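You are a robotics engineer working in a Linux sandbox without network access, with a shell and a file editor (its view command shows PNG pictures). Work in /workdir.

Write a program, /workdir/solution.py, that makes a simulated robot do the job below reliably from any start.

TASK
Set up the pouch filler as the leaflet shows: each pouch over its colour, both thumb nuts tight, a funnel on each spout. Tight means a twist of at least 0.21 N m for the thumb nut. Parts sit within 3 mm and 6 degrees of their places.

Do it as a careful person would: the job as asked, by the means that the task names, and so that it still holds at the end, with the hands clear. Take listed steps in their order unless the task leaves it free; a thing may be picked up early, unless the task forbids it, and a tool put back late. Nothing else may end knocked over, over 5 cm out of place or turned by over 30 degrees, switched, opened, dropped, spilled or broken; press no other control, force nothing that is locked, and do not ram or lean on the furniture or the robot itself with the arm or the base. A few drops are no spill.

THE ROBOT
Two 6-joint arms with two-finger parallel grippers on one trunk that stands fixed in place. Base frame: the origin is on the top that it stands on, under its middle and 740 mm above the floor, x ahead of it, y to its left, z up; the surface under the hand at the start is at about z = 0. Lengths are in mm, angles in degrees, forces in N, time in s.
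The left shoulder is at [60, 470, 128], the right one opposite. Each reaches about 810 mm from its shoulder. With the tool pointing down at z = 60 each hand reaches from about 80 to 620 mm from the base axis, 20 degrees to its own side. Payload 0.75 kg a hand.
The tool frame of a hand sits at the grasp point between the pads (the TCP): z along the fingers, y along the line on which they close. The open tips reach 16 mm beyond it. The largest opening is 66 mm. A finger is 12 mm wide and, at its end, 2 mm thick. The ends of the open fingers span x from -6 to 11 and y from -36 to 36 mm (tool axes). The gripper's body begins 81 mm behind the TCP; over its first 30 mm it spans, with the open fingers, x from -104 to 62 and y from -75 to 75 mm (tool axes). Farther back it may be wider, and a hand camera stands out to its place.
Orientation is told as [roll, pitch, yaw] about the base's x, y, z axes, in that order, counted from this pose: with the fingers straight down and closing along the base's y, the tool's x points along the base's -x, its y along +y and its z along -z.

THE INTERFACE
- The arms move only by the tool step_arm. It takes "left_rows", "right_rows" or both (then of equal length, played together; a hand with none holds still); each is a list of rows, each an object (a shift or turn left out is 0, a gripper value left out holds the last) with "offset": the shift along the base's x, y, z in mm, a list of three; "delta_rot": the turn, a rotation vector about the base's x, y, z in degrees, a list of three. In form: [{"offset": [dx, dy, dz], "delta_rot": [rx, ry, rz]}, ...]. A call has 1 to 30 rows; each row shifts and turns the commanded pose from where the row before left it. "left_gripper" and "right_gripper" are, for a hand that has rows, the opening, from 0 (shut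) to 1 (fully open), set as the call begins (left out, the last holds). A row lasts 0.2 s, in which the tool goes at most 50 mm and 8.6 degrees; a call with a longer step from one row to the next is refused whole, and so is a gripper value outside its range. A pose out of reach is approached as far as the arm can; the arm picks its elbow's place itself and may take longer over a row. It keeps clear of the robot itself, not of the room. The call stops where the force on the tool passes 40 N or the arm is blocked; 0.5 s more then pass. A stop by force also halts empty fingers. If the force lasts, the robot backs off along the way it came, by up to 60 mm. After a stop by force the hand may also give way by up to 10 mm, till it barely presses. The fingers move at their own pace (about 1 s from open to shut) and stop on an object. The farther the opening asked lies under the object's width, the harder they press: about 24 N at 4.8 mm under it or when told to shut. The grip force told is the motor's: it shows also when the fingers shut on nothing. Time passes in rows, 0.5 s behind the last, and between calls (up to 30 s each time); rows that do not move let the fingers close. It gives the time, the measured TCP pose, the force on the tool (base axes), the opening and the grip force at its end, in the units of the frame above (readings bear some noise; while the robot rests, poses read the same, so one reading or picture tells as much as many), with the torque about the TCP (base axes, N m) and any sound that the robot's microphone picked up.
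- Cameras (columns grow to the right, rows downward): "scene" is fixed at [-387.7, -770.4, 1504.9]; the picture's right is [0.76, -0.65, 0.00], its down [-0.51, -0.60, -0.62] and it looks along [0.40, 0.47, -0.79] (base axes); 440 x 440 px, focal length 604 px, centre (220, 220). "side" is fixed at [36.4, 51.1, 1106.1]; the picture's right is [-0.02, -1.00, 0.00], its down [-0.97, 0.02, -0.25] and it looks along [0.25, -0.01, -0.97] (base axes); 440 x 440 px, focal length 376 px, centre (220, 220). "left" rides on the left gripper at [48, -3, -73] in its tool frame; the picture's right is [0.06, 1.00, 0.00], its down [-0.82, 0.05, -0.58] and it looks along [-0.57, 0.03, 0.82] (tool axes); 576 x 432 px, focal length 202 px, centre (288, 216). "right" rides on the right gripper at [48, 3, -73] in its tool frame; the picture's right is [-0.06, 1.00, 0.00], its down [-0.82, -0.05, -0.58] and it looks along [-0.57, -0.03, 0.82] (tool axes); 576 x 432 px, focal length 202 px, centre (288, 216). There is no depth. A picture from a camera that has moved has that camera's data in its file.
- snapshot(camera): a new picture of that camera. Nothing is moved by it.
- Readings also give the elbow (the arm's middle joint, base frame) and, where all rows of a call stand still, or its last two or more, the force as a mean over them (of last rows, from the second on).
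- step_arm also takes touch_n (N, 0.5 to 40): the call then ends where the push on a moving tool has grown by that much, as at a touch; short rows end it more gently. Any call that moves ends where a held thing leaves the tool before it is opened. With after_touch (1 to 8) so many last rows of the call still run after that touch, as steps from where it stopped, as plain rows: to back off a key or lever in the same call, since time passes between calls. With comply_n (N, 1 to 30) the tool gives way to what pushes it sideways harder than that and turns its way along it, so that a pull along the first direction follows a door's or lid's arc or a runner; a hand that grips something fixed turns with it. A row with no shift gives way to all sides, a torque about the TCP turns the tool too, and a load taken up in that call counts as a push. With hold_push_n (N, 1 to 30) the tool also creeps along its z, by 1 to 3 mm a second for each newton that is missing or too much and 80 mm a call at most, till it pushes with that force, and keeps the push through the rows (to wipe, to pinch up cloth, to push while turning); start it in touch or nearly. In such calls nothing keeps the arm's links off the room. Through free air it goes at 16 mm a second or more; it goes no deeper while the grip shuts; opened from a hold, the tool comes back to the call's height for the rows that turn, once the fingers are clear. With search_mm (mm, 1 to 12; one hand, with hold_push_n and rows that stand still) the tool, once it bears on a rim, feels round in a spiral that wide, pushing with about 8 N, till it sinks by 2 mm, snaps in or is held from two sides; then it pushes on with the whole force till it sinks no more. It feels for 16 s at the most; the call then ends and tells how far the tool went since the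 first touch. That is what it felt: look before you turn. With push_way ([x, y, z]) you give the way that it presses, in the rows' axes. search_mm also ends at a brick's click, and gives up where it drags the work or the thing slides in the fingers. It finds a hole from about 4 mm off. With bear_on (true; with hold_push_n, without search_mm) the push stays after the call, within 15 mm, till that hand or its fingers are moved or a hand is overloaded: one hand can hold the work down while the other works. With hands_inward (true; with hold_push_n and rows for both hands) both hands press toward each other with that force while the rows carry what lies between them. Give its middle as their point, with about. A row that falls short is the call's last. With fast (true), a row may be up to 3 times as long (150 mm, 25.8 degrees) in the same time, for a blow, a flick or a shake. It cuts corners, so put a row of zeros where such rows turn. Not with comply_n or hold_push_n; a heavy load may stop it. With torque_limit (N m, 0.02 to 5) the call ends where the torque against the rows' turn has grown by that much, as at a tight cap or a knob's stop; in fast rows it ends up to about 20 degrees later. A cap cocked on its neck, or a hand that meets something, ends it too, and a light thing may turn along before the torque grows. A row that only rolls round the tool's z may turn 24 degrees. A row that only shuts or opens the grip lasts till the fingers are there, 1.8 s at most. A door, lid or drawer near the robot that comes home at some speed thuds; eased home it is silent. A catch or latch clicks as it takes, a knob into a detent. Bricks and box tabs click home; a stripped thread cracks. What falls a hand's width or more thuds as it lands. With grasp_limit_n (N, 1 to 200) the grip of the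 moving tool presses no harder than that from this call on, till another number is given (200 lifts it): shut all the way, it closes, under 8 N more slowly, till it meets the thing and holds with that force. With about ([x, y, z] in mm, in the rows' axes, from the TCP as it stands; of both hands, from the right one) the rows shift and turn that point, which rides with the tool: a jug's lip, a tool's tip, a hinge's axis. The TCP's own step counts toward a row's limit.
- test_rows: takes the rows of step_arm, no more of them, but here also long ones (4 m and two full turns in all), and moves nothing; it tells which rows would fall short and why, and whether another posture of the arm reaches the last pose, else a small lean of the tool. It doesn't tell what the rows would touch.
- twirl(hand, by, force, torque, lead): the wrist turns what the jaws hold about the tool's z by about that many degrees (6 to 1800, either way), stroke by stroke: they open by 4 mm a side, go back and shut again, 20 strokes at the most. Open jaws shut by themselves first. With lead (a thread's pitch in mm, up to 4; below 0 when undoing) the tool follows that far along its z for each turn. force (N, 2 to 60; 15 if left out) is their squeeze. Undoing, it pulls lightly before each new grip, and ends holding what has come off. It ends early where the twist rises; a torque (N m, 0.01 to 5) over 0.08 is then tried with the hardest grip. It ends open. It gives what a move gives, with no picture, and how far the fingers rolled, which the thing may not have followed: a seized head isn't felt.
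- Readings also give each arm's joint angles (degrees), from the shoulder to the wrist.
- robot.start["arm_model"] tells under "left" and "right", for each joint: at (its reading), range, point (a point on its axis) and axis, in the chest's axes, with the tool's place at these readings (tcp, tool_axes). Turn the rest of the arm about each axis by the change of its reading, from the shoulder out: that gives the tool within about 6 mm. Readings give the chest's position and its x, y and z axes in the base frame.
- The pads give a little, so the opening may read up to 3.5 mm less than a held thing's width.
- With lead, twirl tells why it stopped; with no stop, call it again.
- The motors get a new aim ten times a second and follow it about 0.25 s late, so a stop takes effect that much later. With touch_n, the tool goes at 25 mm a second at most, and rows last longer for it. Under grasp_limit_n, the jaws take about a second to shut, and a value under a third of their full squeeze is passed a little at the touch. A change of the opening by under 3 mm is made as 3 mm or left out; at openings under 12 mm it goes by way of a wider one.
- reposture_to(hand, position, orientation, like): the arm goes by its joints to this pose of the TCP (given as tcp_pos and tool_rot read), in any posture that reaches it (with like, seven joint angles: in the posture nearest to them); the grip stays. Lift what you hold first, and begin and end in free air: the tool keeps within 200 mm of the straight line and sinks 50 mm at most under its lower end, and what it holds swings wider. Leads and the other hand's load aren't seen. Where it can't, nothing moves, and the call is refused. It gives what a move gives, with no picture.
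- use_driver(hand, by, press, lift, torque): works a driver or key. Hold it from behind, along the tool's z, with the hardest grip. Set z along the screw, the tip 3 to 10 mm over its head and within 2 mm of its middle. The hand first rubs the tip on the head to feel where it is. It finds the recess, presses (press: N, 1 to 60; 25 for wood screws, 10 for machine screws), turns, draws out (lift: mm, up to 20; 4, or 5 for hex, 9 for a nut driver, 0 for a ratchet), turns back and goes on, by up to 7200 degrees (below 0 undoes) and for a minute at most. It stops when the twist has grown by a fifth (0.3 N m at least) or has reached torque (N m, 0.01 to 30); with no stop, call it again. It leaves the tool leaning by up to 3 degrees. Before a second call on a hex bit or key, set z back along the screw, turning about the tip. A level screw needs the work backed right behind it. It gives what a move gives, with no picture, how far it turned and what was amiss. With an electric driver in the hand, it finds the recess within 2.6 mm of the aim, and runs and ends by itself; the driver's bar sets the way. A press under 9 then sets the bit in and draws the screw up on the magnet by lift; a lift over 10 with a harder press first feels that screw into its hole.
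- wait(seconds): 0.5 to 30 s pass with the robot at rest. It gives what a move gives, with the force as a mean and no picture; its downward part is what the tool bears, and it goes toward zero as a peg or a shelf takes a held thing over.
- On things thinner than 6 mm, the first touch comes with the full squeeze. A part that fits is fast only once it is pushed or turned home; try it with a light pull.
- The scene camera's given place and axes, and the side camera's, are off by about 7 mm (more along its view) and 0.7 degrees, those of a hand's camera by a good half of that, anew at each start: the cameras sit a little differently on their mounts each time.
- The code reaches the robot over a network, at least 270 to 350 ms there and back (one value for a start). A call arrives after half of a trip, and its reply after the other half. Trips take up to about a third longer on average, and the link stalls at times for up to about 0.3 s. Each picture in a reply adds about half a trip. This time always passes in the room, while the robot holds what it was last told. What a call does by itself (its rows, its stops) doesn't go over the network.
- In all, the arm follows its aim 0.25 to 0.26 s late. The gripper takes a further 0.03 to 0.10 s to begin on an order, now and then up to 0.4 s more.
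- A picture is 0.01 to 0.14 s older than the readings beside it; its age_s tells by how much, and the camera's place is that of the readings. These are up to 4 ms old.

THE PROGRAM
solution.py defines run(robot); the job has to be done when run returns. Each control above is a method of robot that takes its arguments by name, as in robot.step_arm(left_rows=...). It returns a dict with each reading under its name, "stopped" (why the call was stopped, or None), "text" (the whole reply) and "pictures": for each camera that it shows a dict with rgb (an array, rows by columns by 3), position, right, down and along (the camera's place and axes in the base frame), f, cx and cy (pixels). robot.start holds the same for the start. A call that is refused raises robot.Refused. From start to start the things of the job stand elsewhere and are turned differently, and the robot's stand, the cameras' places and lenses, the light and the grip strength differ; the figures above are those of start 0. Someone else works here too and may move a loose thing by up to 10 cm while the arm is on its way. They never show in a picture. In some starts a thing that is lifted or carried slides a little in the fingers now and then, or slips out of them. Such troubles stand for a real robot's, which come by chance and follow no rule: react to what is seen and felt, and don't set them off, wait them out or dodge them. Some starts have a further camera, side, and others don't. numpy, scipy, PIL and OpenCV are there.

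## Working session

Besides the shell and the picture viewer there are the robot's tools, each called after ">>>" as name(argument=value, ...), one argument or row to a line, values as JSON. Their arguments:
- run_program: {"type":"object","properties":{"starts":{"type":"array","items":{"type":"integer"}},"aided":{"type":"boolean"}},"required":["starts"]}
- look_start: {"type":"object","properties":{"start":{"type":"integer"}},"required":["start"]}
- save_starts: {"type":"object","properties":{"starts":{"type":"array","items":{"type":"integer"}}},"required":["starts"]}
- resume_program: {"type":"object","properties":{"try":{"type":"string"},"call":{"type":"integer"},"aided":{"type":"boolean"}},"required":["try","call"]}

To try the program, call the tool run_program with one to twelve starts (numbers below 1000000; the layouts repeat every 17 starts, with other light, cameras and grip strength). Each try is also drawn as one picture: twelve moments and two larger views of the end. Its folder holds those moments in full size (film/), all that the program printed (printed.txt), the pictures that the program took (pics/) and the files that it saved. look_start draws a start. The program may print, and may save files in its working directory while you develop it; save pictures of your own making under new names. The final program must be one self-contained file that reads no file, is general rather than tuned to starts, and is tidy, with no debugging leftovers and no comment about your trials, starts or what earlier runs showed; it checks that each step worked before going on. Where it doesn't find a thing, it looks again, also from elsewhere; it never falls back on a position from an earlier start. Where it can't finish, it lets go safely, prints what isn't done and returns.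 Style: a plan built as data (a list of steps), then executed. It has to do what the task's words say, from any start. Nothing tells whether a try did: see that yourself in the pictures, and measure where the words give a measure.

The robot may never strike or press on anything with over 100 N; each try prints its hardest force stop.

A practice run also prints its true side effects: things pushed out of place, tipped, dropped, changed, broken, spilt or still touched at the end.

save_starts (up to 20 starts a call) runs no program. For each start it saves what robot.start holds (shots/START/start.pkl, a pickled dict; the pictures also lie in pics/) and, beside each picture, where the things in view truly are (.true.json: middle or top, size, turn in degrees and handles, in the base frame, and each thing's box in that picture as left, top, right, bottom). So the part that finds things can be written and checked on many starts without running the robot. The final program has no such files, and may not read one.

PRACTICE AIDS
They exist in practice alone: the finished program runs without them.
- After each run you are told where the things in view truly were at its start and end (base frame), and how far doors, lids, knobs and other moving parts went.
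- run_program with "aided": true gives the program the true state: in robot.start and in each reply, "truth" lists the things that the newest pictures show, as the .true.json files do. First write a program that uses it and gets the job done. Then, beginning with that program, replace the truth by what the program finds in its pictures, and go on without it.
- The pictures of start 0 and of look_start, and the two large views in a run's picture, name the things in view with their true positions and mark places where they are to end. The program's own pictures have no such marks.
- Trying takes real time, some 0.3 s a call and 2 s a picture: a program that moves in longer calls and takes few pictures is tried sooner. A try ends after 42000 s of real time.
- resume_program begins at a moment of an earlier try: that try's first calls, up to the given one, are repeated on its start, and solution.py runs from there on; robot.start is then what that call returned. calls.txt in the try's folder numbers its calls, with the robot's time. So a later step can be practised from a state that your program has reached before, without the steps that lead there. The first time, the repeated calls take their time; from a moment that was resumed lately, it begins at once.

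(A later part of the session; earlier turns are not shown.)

```bash
cd /workdir/dev; cat src/e_planning.py
```

```text
# ------------------------------------------------------------- grasps and free ways

Part = namedtuple("Part", "shape count turns grasps spares widths opening squeeze entry")
Move = namedtuple("Move", "purpose cost arm thing pick place target opening")


def pinches(z, headings, leans, off_centre=0.0):
    """Tool poses, in a part's frame, that put the pads on its axis at height z."""
    return np.array([shift(z=z) @ spin(Z, heading) @ spin(Y, lean) @ FINGERS_DOWN
                     @ shift(off_centre) @ shift(*-PAD) for heading in headings for lean in leans])


NONE = np.zeros((0, 4, 4))
SPOUT_PINCHES = (pinches(106, (80, 90, 100), range(-60, 1, 10)),
                 pinches(106, range(0, 180, 15), range(-110, 111, 10)))
BRIDGE_PINCHES = (pinches(8, [0], range(-35, 36, 5)),
                  np.concatenate([shift(x) @ pinches(8, [0], range(-40, 41, 20)) for x in (-35, 35)]))
FUNNEL_PINCHES = (pinches(47, [0], range(-100, 101, 10)),
                  np.r_[pinches(47, [0], range(110, 251, 10)), pinches(13, [0], range(85, 276, 15))])
PARTS = {
    "rack": Part(RACK, 1, turns(180), pinches(26, [90], range(-30, 31, 10)), NONE, [18.5], 38, 200, 50),
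    "kale": Part(POUCHES["kale"], 2, turns(180), *SPOUT_PINCHES, [13], 38, 10, 75),
    "carrot": Part(POUCHES["carrot"], 2, turns(180), *SPOUT_PINCHES, [13], 38, 10, 75),
    "bridge": Part(BRIDGE, 1, turns(180), *BRIDGE_PINCHES, [44], 58, 200, 45),
    "nut": Part(NUT, 2, turns(45), pinches(9.5, [22.5], [0], PAD[0]),
                pinches(12, [22.5], range(-180, 180, 5)), [28], 46, 200, 40),
    "funnel": Part(FUNNEL, 4, turns(15), *FUNNEL_PINCHES, [52.6, 31.6], 66, 200, 65)}
FINGERTIPS = pinches(9, range(0, 360, 30), (-40, -20, 0, 20))
HOVER = 55

ARM_BALLS = {1: np.array([(0, 0, z, 45) for z in (150, 225, 300)]),
             2: np.array([(x, 0, 0, 42) for x in range(0, 301, 60)])}
BODY_BALLS = [(48, 0, -88, 22), (-82, 0, -112, 31), (-45, 0, -118, 26), (0, 0, -135, 40), (0, 0, -170, 36),
              *[(0, y, -98, 25) for y in (-52, -26, 0, 26, 52)]]
FINGER_BALLS = np.concatenate([
    np.array(tip) + np.outer([0, 0.1, 0.22, 0.4, 0.65, 1], np.subtract(root, tip)) for tip, root in (
        ((9, 1, 16.7, 0), (9, 36, -37, 2)), ((9, 1, 16.7, 0), (21, 8, -46, 2)),
        ((-1.3, 1, 16, 0), (-26, 8, -57, 2)), ((-1.3, 2, 16, 0), (-21, 29, -57, 2)),
        ((4, 3, 10, 2), (-2, 19, -62, 24)))])


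def hand_balls(opening, held=None):
    """Balls (x, y, z, radius) in the tool frame that cover the hand and what it holds."""
    finger = FINGER_BALLS + (0, opening / 2, 0, 0)
    balls = [BODY_BALLS, finger, finger * (1, -1, 1, 1)]
    if held:
        skin = carry(held.pose, held.shape.skin)
        balls.append(np.c_[skin, np.full(len(skin), 2)])
    return np.concatenate(balls)


def gaps_to(things, room, points, radii):
    """The least distance of each set of balls to the table, the room and each of the things."""
    x, y, z = np.moveaxis(points, -1, 0)
    cells = ((points[..., :2] - GRID[0, 0]) / CELL).round().astype(int).clip(0, np.array(GRID.shape[:2]) - 1)
    clutter = np.maximum(room.clutter[cells[..., 0], cells[..., 1]], z - room.CLUTTER_HIGH)
    walls = np.minimum.reduce([room.back - x, room.side - y, np.hypot(x, y) - room.TRUNK, clutter])
    gaps = [(z - radii).min(-1), (walls - radii).min(-1)]
    for thing in things:
        corners = carry(thing.pose, thing.shape.corners)
        outside = np.maximum(corners.min(0) - points, points - corners.max(0)).max(-1) - radii
        near = outside < 40
        outside[near] = (thing.shape.distance(carry(inv(thing.pose), points[near]))
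                         - np.broadcast_to(radii, near.shape)[near])
        gaps.append(outside.min(-1))
    return np.stack(gaps, -1)


def crowding(gaps, wanted):
    return (np.maximum(1 - gaps / wanted, 0)**2).sum(-1)


def leeway(joints):
    """How far the joints are from their limits and the wrist from the waist's axis; below 0 is too near."""
    lean, bend = np.radians(joints[..., 1:2]), np.radians(joints[..., 2:3])
    wrist = UPPER_ARM * np.sin(lean) + ELBOW_OFFSET * np.cos(lean) + FOREARM * np.sin(lean + bend)
    limits = np.minimum(joints - JOINT_LOW, JOINT_HIGH - joints)
    return np.nan_to_num(np.concatenate([limits, (wrist - 100) / 5], -1), nan=-99)


def strokes(thing, way):
    """Starts and ends for fingertips that are to move the thing this way, with the doubt that they will.

    They start behind it, on its rear edge, or on its top, where only friction takes it along.
    """
    shape = thing.shape
    for along in (0, -0.7, 0.7) if shape.long else (0,):
        middle = thing.middle + along * shape.radius * thing.pose[:3, X]
        line = thing.top_over(middle - np.outer(np.arange(0, 2 * shape.radius + 20, 3), unit(way)))
        edge = (line[:, Z] > 1).sum()
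        yield line[edge + 3], line[edge] + way, 0
        for start, doubt in (line[max(edge - 2, 0)], 2), (line[0], 6):
            yield start, start + way - min(9, start[Z]) * UP, doubt


class Planner:
    """Finds grasps and ways among the given things."""

    def __init__(self, room, things):
        self.room, self.things = room, [thing for thing in things if not thing.bearer]

    def without(self, thing):
        return Planner(self.room, [other for other in self.things if other is not thing])

    def gaps(self, arm, joints, hand):
        frames, balls = arm.true_frames(joints), {**ARM_BALLS, 6: hand}
        points = np.concatenate([carry(frames[link], balls[link][:, :3]) for link in balls], -2)
        radii = np.concatenate([balls[link][:, 3] for link in balls])
        gaps = gaps_to(self.things, self.room, points, radii)
        other_arm = (points[..., 1] * arm.side - radii).min(-1) + 290
        return np.concatenate([gaps, other_arm[..., None]], -1)

    def efforts(self, arm, tools, opening, height):
        """What it costs to come down from this height to each tool pose; infinite where it can't."""
        joints = np.stack([arm.joints_for(shift(z=z) @ tools) for z in np.linspace(0, height, 4)], -2)
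        spare = leeway(joints).min(-2)
        fit = (spare.min(-1) > 0) & (abs(tools[..., 2, 1]) < 0.2) & (tools[..., 2, 2] < 0.1)
        gaps = self.gaps(arm, joints[fit], hand_balls(opening)).min(-2)
        cost = (4 * crowding(gaps[:, 1:], 30) + crowding(spare[fit], 15) + 2 * (1 + tools[fit][:, 2, 2])
                + np.maximum(tools[fit][:, 2, 0], 0))
        costs = np.full(fit.shape, np.inf)
        costs[fit] = np.where(gaps.min(-1) > 1.2, cost, np.inf)
        return costs

    def options(self, arm, part, pose, grasps, height):
        """For each grasp, the cost and the tool pose of its best turn about the part's axis."""
        tools = pose @ part.turns[:, None] @ grasps
        costs = self.efforts(arm, tools, part.opening, height)
        return costs.min(0), tools[costs.argmin(0), np.arange(len(grasps))]

    def move(self, arms, thing, target, purpose="seat"):
        """The easiest way to take the thing to the target with one grasp, or None."""
        part, planner, moves = PARTS[thing.name], self.without(thing), []
        grasps, entry = (part.grasps, part.entry) if purpose == "seat" else (np.r_[part.grasps, part.spares], 40)
        for arm in arms:
            taking, picks = planner.options(arm, part, thing.pose, grasps, HOVER)
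            able = np.isfinite(taking)
            if able.any():
                putting, places = planner.options(arm, part, target, grasps[able], entry)
                costs = taking[able] + putting + norm(grasps[able, :2, 3], axis=1) / 20
                best = costs.argmin()
                moves.append(Move(purpose, costs[best], arm, thing, picks[able][best], places[best], target,
                                  part.opening))
        return cheapest(moves)

    def can_take(self, arms, thing):
        return self.move(arms, thing, thing.pose, "relay") is not None

    def free_spots(self, thing, later):
        """Poses on the bare table where the thing could wait, the nearest and roomiest first."""
        others = self.without(thing).things + later.things
        spots = GRID[::8, ::8][(self.room.bare & self.room.within(60) & (GRID[..., 0] > 70))[::8, ::8]]
        spots = spots[(abs(spots[:, 1]) < 380) & (spots[:, 0] < 520)]
        shape = thing.shape
        rests = [spin(Z, heading_of(thing.pose)) @ pose for rest in shape.rests
                 if tilt_of(rest) < tilt_of(thing.pose) + 40 for pose in shape.headings(rest, 45)]
        poses = np.array([shift(*spot) @ rest for spot in spots for rest in rests])
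        gaps = gaps_to(others, self.room, carry(poses, shape.skin), 0)[:, 1:]
        costs = (3 * crowding(gaps, 40) + norm(poses[:, :2, 3] - thing.pose[:2, 3], axis=1) / 300
                 - poses[:, 2, 2] / 2)
        clear = gaps.min(1) > 18
        return poses[clear][costs[clear].argsort()]

    def relay(self, arms, thing, later, target=None):
        """A move to a spot from which the thing can be taken again among the later things.

        With a target, one more move has to get it there.
        """
        moves = []
        for spot in self.free_spots(thing, later)[:400] if self.can_take(arms, thing) else ():
            waiting = Thing(thing.name, thing.shape, spot)
            onward = later.move(arms, waiting, *(spot, "relay") if target is None else (target, "seat"))
            first = onward and self.move(arms, thing, spot, "relay")
            if first:
                moves.append(first._replace(cost=first.cost + onward.cost))
                if len(moves) == 12 or moves[-1].cost < 1:
                    break
        return cheapest(moves)

    def nudge(self, arms, thing):
        """A move that pushes a thing out into the open with the shut fingertips, or None."""
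        planner, skin, moves = self.without(thing), carry(thing.pose, thing.shape.skin), []
        ways = np.r_[circle(45, 0, sides=12), circle(90, 0, sides=12)]
        gaps = gaps_to(planner.things, self.room, skin + np.linspace(0, ways, 6)[:, :, None], 0)[..., 1:]
        free = (gaps > np.minimum(gaps[0] - 2, 3)).all((0, 2))
        for way, crowded in zip(ways[free], crowding(gaps[-1, free], 60)):
            target = shift(*way) @ thing.pose
            stuck = not planner.can_take(arms, Thing(thing.name, thing.shape, target))
            for (start, end, doubt), arm in itertools.product(strokes(thing, way), arms):
                picks, places = shift(*start) @ FINGERTIPS, shift(*end) @ FINGERTIPS
                costs = (self.efforts(arm, picks, 0, HOVER) + planner.efforts(arm, (picks + places) / 2, 0, 0)
                         + planner.efforts(arm, places, 0, HOVER)) / 6 + doubt + crowded + 5 * stuck
                best = costs.argmin()
                moves.append(Move("nudge", costs[best], arm, thing, picks[best], places[best], target, 0))
        return cheapest(moves)

    def set_aside(self, arm, later):
        """A move that puts the held thing on the table, near the hand."""
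        thing, part = arm.held, PARTS[arm.held.name]
        spots = self.free_spots(Thing(thing.name, thing.shape, arm.tool @ thing.pose), later)[:400]
        for spot in spots:
            costs, places = self.options(arm, part, spot, inv(thing.pose)[None], 40)
            if costs[0] < 4:
                return Move("relay", costs[0], arm, thing, None, places[0], spot, part.opening)
        raise Trouble("no place to set the %s down was found" % thing.name)

    def viewpoints(self, arm, x, y):
        """Joint readings from which the hand's camera sees this place from several sides."""
        sight = arm.mount @ shift(0, -100, 240)
        tools = np.array([shift(x, y, 70) @ spin(Z, heading) @ spin(Y, lean) @ FINGERS_DOWN @ shift(*-sight[:3, 3])
                          for heading in range(0, 360, 20) for lean in (-45, -30, 5, 20)])
        joints = arm.joints_for(tools[self.efforts(arm, tools, 66, 0) < 2])
        return joints[joints[:, 5].argsort()][::len(joints) // 5 + 1]

    def hazards(self, arm, joints, hand):
        """The gaps at these joint readings, and the risk there; a load is to stay low and over free table."""
        gaps = self.gaps(arm, joints, hand)
        risks = 40 * crowding(gaps, 40) + 150 * crowding(gaps, 22)
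        if arm.held:
            load = carry(arm.true_tool(joints) @ arm.held.pose, arm.held.shape.skin[::2])
            below = gaps_to(self.things, self.room, np.minimum(load, (np.inf, np.inf, 50)), 0)
            risks += (load[..., Z].min(-1) / 70)**2 + 4 * crowding(below[:, 1:].clip(0), 40)
        return gaps, risks

    def route(self, arm, start, end, hand):
        """Joint waypoints from start to end that keep clear of everything, or None.

        They are the cheapest path through random postures, whose links are checked as needed.
        """
        least = np.minimum(self.gaps(arm, np.array([start, end]), hand).min(0) - 3, 12)
        random = np.random.default_rng(len(self.things))
        steps = random.normal(size=(900, 6)) * (80, 80, 0, 15, 15, 15) * random.random((900, 1))
        steps[:, Z] = random.random(900)**1.5 * 220
        steps[:12] = np.outer(np.repeat(np.arange(1, 7), 2), (0, 0, 30, 0, 0, 0))
        shares = np.resize([0, 1], 900) + np.r_[np.zeros(12), np.resize([0, 0, 1, -1], 888) * random.random(888)]
        anchors = arm.true_tool(start + np.outer(shares, end - start))
        nodes = arm.joints_for(nudged(anchors, steps))
        nodes = np.r_[[start, end], nodes[leeway(nodes).min(1) > 0]]
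        gaps, risks = self.hazards(arm, nodes, hand)
        nodes, risks = [values[(gaps > least).all(1)][:200] for values in (nodes, risks)]
        lengths = norm((nodes[:, None] - nodes) * (1, 1, 1, 0.3, 0.5, 0.2), axis=-1)
        costs = 20 + lengths * (1 + (risks[:, None] + risks) / 2)
        checked = np.eye(len(nodes), dtype=bool)
        while True:
            totals, after = dijkstra(costs, indices=1, return_predecessors=True, directed=False)
            if not np.isfinite(totals[0]):
                return None
            path = [0]
            while path[-1] != 1:
                path.append(after[path[-1]])
            links = [link for link in zip(path, path[1:]) if not checked[link]]
            if not links:
                return list(nodes[path[1:]])
            for i, j in links:
                gaps, risks = self.hazards(arm, np.linspace(nodes[i], nodes[j], 4 + int(lengths[i, j] / 2)), hand)
                cost = 20 + lengths[i, j] * (1 + risks.mean())
                costs[i, j] = costs[j, i] = cost if (gaps > least).all() else np.inf
                checked[i, j] = checked[j, i] = True


def cheapest(moves):
    return min((move for move in moves if move and np.isfinite(move.cost)), key=lambda move: move.cost,
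               default=None)
```

```bash
cd /workdir/dev; cat src/h_skills.py
```

```text
# --------------------------------------------------------------- picking and placing

TWIST_AIM, TWIST_ENOUGH = 0.3, 0.24


def above(pose, height):
    return shift(z=height) @ pose


def goal_for(move, target):
    """The tool pose next to the planned one that brings the held thing to the target."""
    return closest(alike(move.thing.shape, target) @ inv(move.thing.pose), move.place)


def approach(bench, move, grasp):
    """Brings the fingers to a pose in the thing's frame, checking on the way that it is still there."""
    arm, thing = move.arm, move.thing
    bench.travel(arm, arm.joints_at(above(thing.pose @ grasp, HOVER)), move.opening)
    for height, within, least in (HOVER, 2.5, least_support(thing)), (27, 2, SOME), (15, 1.2, SOME):
        arm.settle(above(thing.pose @ grasp, height), within, 2)
        bench.confirm(bench.look(arm, thing, doubt_of(thing)), [thing],
                      "the %s is no longer where it was seen" % thing.name, least)
    arm.reach(above(thing.pose @ grasp, 6))
    if arm.settle(thing.pose @ grasp, 1.25, 5) > 5:
        raise Trouble("the fingers did not get around the " + thing.name)


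def clasp(arm, name):
    """Shuts the fingers; tells whether they have the part where it is to be held."""
    arm.grip(0, grasp_limit_n=PARTS[name].squeeze)
    arm.grip(0)
    return any(-5 < arm.opening - width < 4 for width in PARTS[name].widths)


def pick(bench, move):
    """Takes up the move's thing."""
    arm, thing = move.arm, move.thing
    grasp = inv(thing.pose) @ move.pick
    for _ in range(2):
        approach(bench, move, grasp)
        if clasp(arm, thing.name) and gap(thing.pose @ grasp, arm.tool)[Z] < 3.5:
            break
        print("  missed", arm.opening, gap(thing.pose @ grasp, arm.tool)[:3].round(1))  #D
        let_go(arm)
    else:
        raise Trouble("the fingers missed the " + thing.name)
    print("  gripped", arm.opening, gap(thing.pose @ grasp, arm.tool)[:3].round(1), arm.reading[arm.hand + "_finger_force"])  #D
    thing.pose, thing.bearer = inv(arm.tool) @ thing.pose, arm
    thing.pose = shift(y=-(thing.pose @ grasp @ shift(*PAD))[Y, 3]) @ thing.pose
    arm.held = thing
    arm.rise(15, HOVER)
    bench.look(arm)


def let_go(arm):
    """Opens the hand and draws it up a little."""
    arm.release()
    arm.grip(arm.opening + 15)
    arm.rise(8, 17, 28)


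def put_down(bench, move):
    """Sets the held thing on the table at the move's target."""
    arm, thing = move.arm, move.thing
    bench.travel(arm, arm.joints_at(above(goal_for(move, move.target), 40)))
    bench.look(arm)
    for height in (20, 9, 2):
        arm.reach(above(goal_for(move, move.target), height))
    arm.press(3)
    let_go(arm)
    thing.pose = closest(alike(thing.shape, move.target), thing.pose)
    bench.confirm(bench.look(arm, thing, doubt_of(thing)), [thing],
                  "the %s did not stay where it was set down" % thing.name)
    arm.rise(HOVER - 28)


def nudge(bench, move):
    """Pushes the thing along the table with the shut fingertips, and sees where it has got to."""
    arm, thing = move.arm, move.thing
    grasp, stroke = inv(thing.pose) @ move.pick, gap(move.pick, move.place)[:3]
    approach(bench, move, grasp)
    arm.reach(above(thing.pose @ grasp, stroke[Z]))
    arm.reach(shift(*stroke) @ thing.pose @ grasp)
    arm.rise(8, 22, HOVER)
    thing.pose = move.target
    bench.forget(thing)
    bench.survey_again()


def is_caught(arm):
    """Whether the held part stays put when the hand tries to shift it sideways."""
    start = arm.tool
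    moved = []
    for step in (4, -4):
        arm.reach(shift(y=step) @ start)
        moved.append(arm.tool[Y, 3])
    arm.relax()
    print(" wiggle %.1f" % (moved[0] - moved[1]), end="")  #D
    return moved[0] - moved[1] < 2


def insert(arm, goal, depth):
    """Lowers the held part into a seat whose mouth is depth above the goal; tells whether it went in.

    A pouch is let down without a push, which would shift it in its wide pocket.
    """
    def say(tag):  #D
        print("    " + tag, gap(goal, arm.tool)[:3].round(1), end="")  #D
    arm.settle(above(goal, depth + 5), 1.2 if arm.held.name in POUCHES else 0.9, 5)
    say("over")  #D
    for height in np.linspace(depth, 4, int(depth / 11) + 2):
        arm.reach(above(goal, height))
        blocked = gap(goal, arm.tool)[Z] > height + 5
        if blocked:
            break
    say("z%.0f" % height)  #D
    if arm.held.name in POUCHES:
        return not blocked and arm.settle(above(goal, 2), 0.9, 6) < 4
    arm.press(6)
    bearing = gap(goal, arm.tool)[Z]
    say("press")  #D
    if bearing < 3 and (arm.held.name != "nut" or is_caught(arm)):
        return True
    arm.press(6, search_mm=6)
    height = gap(goal, arm.tool)[Z]
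    say("search")  #D
    if arm.held.name == "nut":
        return (height < 4 or height < bearing - 2.5) and is_caught(arm)
    return height < 7


def seat(bench, move, depth):
    """Sets the held part into its seat on the stand and lets go of it."""
    arm, thing, entry = move.arm, move.thing, PARTS[move.thing.name].entry
    bench.travel(arm, arm.joints_at(above(goal_for(move, move.target), entry)))
    for _ in range(3):
        for height in (entry, depth + 12):
            arm.settle(above(goal_for(move, move.target), height), 3, 2)
            view = bench.look(arm)
            bench.confirm(view, [bench.stand, *bench.seated], "the stand is no longer where it was seen")
        went_in = insert(arm, goal_for(move, move.target), depth)
        print("  end", gap(goal_for(move, move.target), arm.tool).round(1))  #D
        if went_in:
            let_go(arm)
            return
        arm.rise(10, 20)
    raise Trouble("the %s did not go into its seat" % thing.name)


def measure(bench, arm, thing, target):
    """Measures a part that the hand has just left at the target, and draws the hand up."""
    target = thing.pose = closest(alike(thing.shape, target), thing.pose)
    spread = STANDING if thing.name in POUCHES else ON_STUD if thing.name == "nut" else IN_SEAT
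    view = bench.look(arm, thing, spread)
    print("  result", gap(target, thing.pose).round(1))  #D
    bench.confirm(view, [thing], "the %s is not in its seat" % thing.name)
    arm.rise(HOVER - 28)


def snug_up(arm, idle):
    """Turns a nut that has met its seat on in small steps; gives the twist that it then has borne."""
    opening, twists = arm.opening, [0.0]
    while len(twists) < 10:
        arm.roll(2, 2)
        twists.append(arm.twist - idle)
        if np.mean(twists[-2:]) > TWIST_AIM or arm.opening > opening + 0.6:
            break
    print("  twists", np.round(twists, 2), "idle %.2f" % idle, arm.opening - opening)  #D
    return np.convolve(twists, [0.5, 0.5]).max()


def screw_down(arm):
    """Turns the nut between the open fingers stroke by stroke till it is tight."""
    idle = []
    for _ in range(14):
        arm.roll(-45 * int((arm.rolled + 166) / 45), 23)
        if not clasp(arm, "nut"):
            raise Trouble("the fingers missed the nut")
        if not arm.roll(min(142 - arm.rolled, 270), 9, torque_limit=0.15):
            idle.append(arm.twist)
        elif snug_up(arm, np.clip(np.median(idle or [0.04]), 0, 0.12)) > TWIST_ENOUGH:
            print("  strokes", len(idle))  #D
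            return arm.relax()
        arm.relax()
        arm.grip(PARTS["nut"].opening)
    raise Trouble("the nut did not get tight")
```

```bash
cd /workdir/dev; cat src/f_motion.py src/g_bench.py
```

```text
# --------------------------------------------------------------------------- moving

class Trouble(Exception):
    """A step did not go as planned and has to be taken up afresh."""


class Arm(Chain):
    """Moves one arm.

    aim is the pose that it was last told, in terms of its readings; the soft joints rest
    SAG away from it, give or take half their PLAY. slip is what the newest picture showed
    the tool to be off from where the readings put it.
    """

    SAG = np.array([0, -0.8, -0.55, 0, 0, 0])
    PLAY = np.array([0.3, 1.2, 0.4, 0.25, 0.3, 0.25])

    def __init__(self, robot, hand):
        self.robot, self.hand = robot, hand
        self.aim = read_tool(robot.start, hand)
        super().__init__(1 if hand == "left" else -1,
                         inv(self.aim) @ read_camera(robot.start["pictures"][hand]))
        self.heading, self.slip = np.zeros(6), np.zeros(6)
        self.tone = self.held = None
        self.note(robot.start)

    def note(self, reading):
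        self.reading, self.opening = reading, reading[self.hand + "_gripper_width"]
        self.joints = self.solve(read_tool(reading, self.hand))

    @property
    def tool(self):
        return nudged(self.true_tool(self.joints), self.slip)

    def joints_at(self, goal):
        joints = self.joints_for(nudged(goal, -self.slip))
        if np.isnan(joints).any():
            raise Trouble("a pose is out of reach")
        return joints

    def call(self, control, **arguments):
        try:
            self.note(control(**arguments))
        except self.robot.Refused as refusal:
            raise Trouble(str(refusal)) from None

    def play(self, poses, opening=None, **options):
        """Plays the poses as rows; tells whether a torque_limit ended them."""
        if opening is not None:
            options[self.hand + "_gripper"] = float(np.clip(opening / 66, 0, 1))
        for first in range(0, len(poses), 30):
            part = [self.aim, *poses[first:first + 30]]
            steps = [gap(a, b).tolist() for a, b in zip(part, part[1:])]
            rows = [{"offset": step[:3], "delta_rot": step[3:]} for step in steps]
            self.call(self.robot.step_arm, **{self.hand + "_rows": rows}, **options)
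            self.aim = part[-1]
            why = self.reading["stopped"]
            if why:
                self.forget_aim()
                if "torque_limit" in options and "torque" in why:
                    return True
                raise Trouble(why)
        return False

    def steer(self, waypoints, pace, rest=1, **options):
        """Moves the aim through joint waypoints at up to pace mm a row, easing in and out."""
        path = np.array([self.solve(self.aim), *waypoints])
        if np.isnan(path).any():
            raise Trouble("a pose is out of reach")
        fine = np.concatenate([np.linspace(a, b, 25) for a, b in zip(path, path[1:])])
        tools = self.frames(fine)[-1]
        turned = Rotation.from_matrix(tools[1:, :3, :3] @ tools[:-1, :3, :3].transpose(0, 2, 1)).magnitude()
        rows = np.maximum(norm(np.diff(tools[:, :3, 3], axis=0), axis=1) / pace, np.degrees(turned) / 7)
        done = np.r_[0, np.cumsum(rows + 1e-9)]
        count = int(done[-1]) + 1
        marks = np.cumsum([0.4] + [1] * count + [0.4]) if count > 1 else np.ones(1)
        joints = np.array([np.interp(marks / marks[-1] * done[-1], done, q) for q in fine.T]).T
        last = path[-1] - path[-2]
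        self.heading = np.where(abs(last) > 0.02, np.sign(last), self.heading)
        poses = list(self.frames(joints)[-1])
        self.play(poses + poses[-1:] * rest, **options)

    def go(self, joints, pace=40.0, **options):
        """A free move to these joint readings."""
        self.steer([joints + self.SAG + self.PLAY / 2 * np.sign(joints - self.joints)], pace, **options)

    def reach(self, goal, share=1.0):
        """A short move to a true tool pose, or a share of it, that makes up for the joints' lag and play."""
        change = (self.joints_at(goal) - self.joints) * share
        change[abs(change) < 0.1 * self.PLAY] = 0
        change += self.PLAY / 2 * (np.sign(change) - self.heading) * (change != 0)
        self.steer([self.solve(self.aim) + change], 10)

    def settle(self, goal, within, tries):
        """Reaches for the goal till the pads, or the held thing's foot, are close; gives the miss."""
        points = carry(self.held.pose, self.held.shape.feet) if self.held else PAD[None]
        for attempt in range(tries):
            self.reach(goal, 0.7 if attempt else 1)
            misses = carry(self.tool, points) - carry(goal, points)
            miss = norm(misses * (1, 1, 0.5 if self.held else 1), axis=1).max()
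            if miss < within * (1 + attempt / 4):
                break
        return miss

    def relax(self):
        """Sets the aim where the arm presses on nothing."""
        self.steer([self.joints + self.SAG], 10)
        self.heading = np.zeros(6)

    def rise(self, *heights):
        """Draws the tool straight up by way of these heights, as far as the arm reaches."""
        for goal in [shift(z=height) @ self.tool for height in heights]:
            if leeway(self.joints_for(goal)).min() > -8:
                self.reach(goal)

    def press(self, force, **options):
        """Lowers the tool till it bears with this force, then takes the force off."""
        self.call(self.robot.step_arm, **{self.hand + "_rows": [{"offset": [0, 0, 0]}] * 8},
                  hold_push_n=force, push_way=[0, 0, -1], **options)
        self.forget_aim()

    def roll(self, degrees, pace, **options):
        """Turns the last joint alone; above 0 is the way that a screw goes in."""
        angles = np.linspace(0, degrees, int(np.ceil(abs(degrees) / pace)) + 1)[1:]
        return self.play(list(self.aim @ spin(Z, angles)), **options)

    @property
    def rolled(self):
        return self.joints[5] * self.signs[5]

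    @property
    def twist(self):
        """The torque with which the hand turns a screw in, in N m."""
        return -read_tool(self.reading, self.hand)[:3, 2] @ self.reading[self.hand + "_wrist_torque"]

    def grip(self, opening, **options):
        self.play([self.aim] * 3, opening, **options)

    def release(self):
        """Notes that what the hand held stays where it is now."""
        if self.held:
            self.held.pose, self.held.bearer, self.held = self.tool @ self.held.pose, None, None

    def bears(self, name):
        """Whether this part still keeps the shut fingers apart."""
        return self.opening > 0.3 * min(PARTS[name].widths)

    def forget_aim(self):
        """Sets the aim anew after a stop or a control that moves it by itself."""
        self.aim = self.frames(self.joints + self.SAG)[-1]
        turn = Rotation.from_matrix((self.aim @ inv(FINGERS_DOWN))[:3, :3]).as_euler("xyz", degrees=True)
        self.call(self.robot.reposture_to, hand=self.hand, position=self.aim[:3, 3].tolist(),
                  orientation=turn.tolist(), like=self.reading[self.hand + "_joint angles"])
        self.heading = np.zeros(6)

    def picture(self):
        return self.robot.snapshot(camera=self.hand)["pictures"][self.hand]


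def hand_pose(x, y, z, yaw=0.0, tilt=0.0, bearing=0.0):
    """Fingers down, turned by yaw, then tilted so that they point toward the bearing."""
    return shift(x, y, z) @ spin(Z, bearing) @ spin(Y, -tilt) @ spin(Z, yaw - bearing) @ FINGERS_DOWN


PARK = (330, 400, 300, 0, 0, 0)
SURVEY = [(330, 300, 300, -20, 0, 0), (330, 140, 260, 0, 0, 0), (410, 200, 300, 0, 25, 0),
          (400, 380, 300, 60, 15, 40), (360, 370, 320, 95, 0, 0), (330, 200, 230, 60, 20, 10),
          (190, 160, 300, 0, 0, 0), (340, 60, 240, -45, 35, -70), (260, 110, 280, -90, 0, 0),
          (220, 190, 280, -185, 0, 0), (400, 150, 260, -150, 15, -120), (390, 330, 300, -90, 0, 0)]


def station(arm, numbers):
    """The joint readings for a pose that is given for the left arm, mirrored for the right."""
    return arm.solve(hand_pose(*np.multiply(numbers, (1, arm.side, 1, arm.side, 1, arm.side))))


# ------------------------------------------------------- keeping track of the things

FLAT = np.array([20, 20, 0.05, 0.02, 0.02, 10])
IN_HAND = np.array([3, 0.7, 3, 1.5, 6, 8])
STANDING = np.array([6, 6, 0.6, 0.02, 0.02, 5])
LYING = np.array([6, 6, 1.5, 5, 5, 5])
UPSET = np.array([6, 6, 5, 7, 7, 7])
IN_SEAT = np.array([0.8, 0.8, 3, 3, 3, 0.5])
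ON_STUD = np.array([0.5, 0.5, 3, 1, 1, 12])
SOME = 0.42
LOCAL = np.array([2, 2, 2, 0.3, 0.3, 0.3])
KINDS = {"stand": (STAND, 1), "holder": (HOLDER, 1),
         **{name: (part.shape, part.count) for name, part in PARTS.items()}}


def doubt_of(thing):
    """How far a thing that has been seen may be off."""
    return STANDING if tilt_of(thing.pose) < 1 else LYING


def least_support(thing):
    """What the pictures have to bear out; a long thing keeps half its outline when it slides along."""
    return 0.63 if thing.shape.long else SOME


def alike(shape, pose):
    """The poses in which the shape looks, and works, as in this one."""
    return pose @ turns(shape.period if shape.period > 45 else 1)


def closest(poses, pose):
    return poses[(poses[:, :3, :3] * pose[:3, :3]).sum((1, 2)).argmax()]


def sits_at(thing, target, sideways, turned, high=4.0):
    """Whether the thing is this near the target and not above it; a nut may have gone on down."""
    miss = gap(closest(alike(thing.shape, target), thing.pose), thing.pose)
    height = carry(inv(target) @ thing.pose, thing.shape.feet)[:, Z].max()
    return norm(miss[:2]) < sideways and norm(miss[3:]) < turned and -10 < height < high


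class Bench:
    """Both arms, and where the things are. seated holds the poses of parts relative to the stand."""

    def __init__(self, robot):
        self.robot = robot
        self.arms = [Arm(robot, hand) for hand in ("left", "right")]
        self.scene, self.seated, self.lost = [], {}, []
        self.room = self.stand = self.busy = None
        self.tours = 0

    @property
    def things(self):
        """The scene without the leaflets."""
        return [thing for thing in self.scene if thing.name in KINDS]

    @property
    def planner(self):
        return Planner(self.room, self.scene)

    def loose(self, name):
        return [thing for thing in self.scene if thing.name == name and thing not in self.seated]

    def travel(self, arm, joints, opening=None):
        """Takes the arm to these joint readings, around what stands in the way."""
        if self.busy not in (None, arm):
            self.park()
        self.busy = arm
        way = [joints]
        if self.room:
            hand = hand_balls(max(arm.opening, opening or 0), arm.held)
            way = self.planner.route(arm, arm.joints, joints, hand)
            if way is None:
                raise Trouble("no free way was found for the %s arm" % arm.hand)
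        for waypoint in way:
            if waypoint is way[-1] or abs(waypoint - arm.joints).max() > 1:
                arm.go(waypoint, 25 if arm.held else 40, opening=opening)

    def park(self):
        if self.busy:
            self.travel(self.busy, station(self.busy, PARK))
        self.busy = None

    def tour(self):
        """Pictures of the whole table from both hands; each tour takes them from other places."""
        views, random = [], np.random.default_rng(self.tours)
        for arm in self.arms:
            pictures, arm.slip = [], np.zeros(6)
            for numbers in SURVEY:
                joints = station(arm, numbers + random.uniform(-1, 1, 6) * (25, 25, 0, 20, 0, 0))
                if not self.tours or leeway(joints).min() < 0:
                    joints = station(arm, numbers)
                self.travel(arm, joints, 66)
                pictures.append(arm.picture())
            if arm.tone is None:
                arm.tone = table_tone(pictures)
            views += [View(arm, picture, arm.opening) for picture in pictures]
        self.tours += 1
        return views

    def views_of(self, pose):
        """Pictures of one place from all sides."""
        views = []
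        for arm in self.arms[::-1]:
            for joints in self.planner.viewpoints(arm, *pose[:2, 3]):
                self.travel(arm, joints, 66)
                arm.slip = np.zeros(6)
                views.append(self.look(arm))
        return views

    def first_survey(self):
        """Tours the table till everything that the job needs has been found; gives the pictures."""
        for arm in self.arms:
            arm.forget_aim()
            arm.go(station(arm, PARK), opening=66)
        views = []
        for _ in range(4):
            views += self.tour()
            if self.calibrate(views):
                self.interpret(views)
            else:
                views, self.scene, self.room = [], [], None
            if not any(self.lacking(name) for name in ("stand", *PARTS)):
                break
        self.note_stand()
        return views

    def calibrate(self, views):
        """Finds the arms' errors from where the bridge seems to lie in each picture; tells whether they fit."""
        for arm in self.arms:
            arm.error = np.zeros(15)
        for view in views:
            view.locate(np.zeros(6))
        seeming = {view: pose for view in views for pose in guesses([view], BRIDGE, True, 1, 0.3)}
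        if not seeming:
            return False
        poses = np.array(list(seeming.values()))
        apart = norm(poses[:, None, :2, 3] - poses[:, :2, 3], axis=-1)
        central = apart.sum(1).argmin()
        bridge = Thing("bridge", BRIDGE, poses[central])
        self.scene = [bridge]
        showing = [view for view, distance in zip(seeming, apart[central]) if distance < 260]
        for view in showing:
            correction = closest(alike(BRIDGE, bridge.pose), seeming[view]) @ inv(seeming[view])
            view.locate(gap(view.tool, correction @ view.tool))
        adjust(showing, self.scene, {bridge: FLAT}, (14, 14, 10), arms=self.arms)
        adjust(views, self.scene, {bridge: FLAT}, (14, 10, 6, 4), arms=self.arms)
        return all(support([view for view in views if view.arm is arm], self.scene, bridge)[0] > 0.7
                   and norm(arm.error[6:9]) < 14 for arm in self.arms)

    def interpret(self, views):
        """Finds the room and the things in the first pictures, and refines the arms' errors by them."""
        self.room = Room(views)
        self.scene += self.room.leaflets
        for names, reaches in (("stand", "rack", "holder"), (5, 3, 2)), (PARTS, (3, 2, 2)):
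            for name in names:
                self.complete(views, name)
            spreads = {thing: FLAT if thing.shape.long else spread_of(thing) for thing in self.things}
            adjust(views, self.scene, spreads, reaches, arms=self.arms)
        self.room.note_clutter(views, self.scene)

    def lacking(self, name):
        return KINDS[name][1] - sum(thing.name == name for thing in self.scene)

    def likely_poses(self, views, name, most, least=0.4):
        """Where on the table a further thing of this kind may be."""
        shape = KINDS[name][0]
        taken = footprint([thing for thing in self.scene if thing.shape.colour == shape.colour], 0)
        return guesses(views, shape, self.room.within(15) & ~taken, most, least)

    def complete(self, views, name, poses=()):
        """Looks for the things of this kind that the scene lacks, on the table and near the poses."""
        count = self.lacking(name)
        if count:
            poses = [*self.likely_poses(views, name, count + 3), *poses]
            self.scene += find(views, self.scene, name, KINDS[name][0], count, poses)

    def survey_again(self):
        """Looks the whole table over, to learn what has moved and to find what is lost."""
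        views = self.tour()
        if self.stand in self.scene and refit(views, self.scene, self.stand, FLAT)[0] < 0.6:
            self.forget(self.stand)
        self.complete(views, "stand", [self.stand.pose])
        self.note_stand()
        self.review(views)
        self.complete(views, "holder")
        for name in filter(self.lacking, PARTS):
            self.search(views, name)
        self.room.note_clutter(views, self.scene)
        trace_scene(self)  #D

    def search(self, views, name):
        """Looks from close by for lost parts: where they were last seen, then where their colour shows."""
        origins = [thing.pose for thing in self.lost if thing.name == name][::-1][:self.lacking(name)]
        for origin in origins + [None]:
            if self.lacking(name):
                origin = self.likely_poses(views, name, 1, -1)[0] if origin is None else origin
                views = views + self.views_of(origin)
                self.complete(views, name, tumbles(views, self.scene, PARTS[name].shape, origin))

    def review(self, views):
        """Follows the things that have shifted, and forgets those that are gone."""
        for thing in [thing for thing in self.things if thing is not self.stand]:
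            before = thing.pose
            if thing not in self.seated:
                refit(views, self.scene, thing, doubt_of(thing), tries=1)
            elif follow(views, self.scene, thing, UPSET, 0.5, 0.2):
                self.note_seated(thing)
                if not sits_at(thing, before, 3.5, 6):
                    del self.seated[thing]
            share, size = support(views, self.scene, thing)
            trace_survey(thing, share, size)  #D
            if share < (0.2 if thing in self.seated else least_support(thing)) and size > 10:
                self.forget(thing)

    def note_stand(self):
        """Lets the stand's x axis point to the robot's left, and the seated parts follow it."""
        if self.lacking("stand"):
            raise Trouble("the stand was not found")
        self.stand, = self.loose("stand")
        if self.stand.pose[1, 0] < 0:
            self.stand.pose = self.stand.pose @ spin(Z, 180)
        for thing, pose in self.seated.items():
            thing.pose = self.stand.pose @ pose

    def note_seated(self, thing):
        self.seated[thing] = inv(self.stand.pose) @ thing.pose

    def forget(self, thing):
        self.lost.append(thing)
        self.scene.remove(thing)
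        self.seated.pop(thing, None)

    def look(self, arm, thing=None, spread=None):
        """Takes a picture and fits the hand's pose to it, with its load or with the given thing."""
        view = View(arm, arm.picture(), arm.opening)
        view.spread = LOCAL
        view.locate(arm.slip)
        if arm.held:
            self.check_hold(view, arm.held)
        fixed = [other for other in self.things if other is not thing and not other.bearer]
        spreads, guess = {thing: spread} if thing else {}, thing and thing.pose
        adjust([view], self.scene, spreads, (6, 4, 2.5, 2), fixed)
        if thing and support([view], self.scene, thing)[0] < 0.7:
            thing.pose = guess
            refit([view], self.scene, thing, spread, tries=8)
            follow([view], self.scene, thing, UPSET, 0.5, 0.2)
        arm.joints, arm.slip = view.joints, view.error
        trace(self, view, thing, arm.held)  #D
        return view

    def confirm(self, view, things, complaint, least=SOME):
        """Raises Trouble if the picture speaks against these things' poses."""
        shares, sizes = np.transpose([support([view], self.scene, thing, 2.5) for thing in things])
        if shares @ sizes < least * sizes.sum() - 2.5:
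            raise Trouble(complaint)

    def check_hold(self, view, thing):
        """Follows a thing that has slid in the fingers; a held pouch's outline is too vague for that."""
        if not view.arm.bears(thing.name):
            raise Trouble("the %s has left the fingers" % thing.name)
        if thing.name not in POUCHES:
            follow([view], self.scene, thing, IN_HAND, 0.8, 0.12)
```

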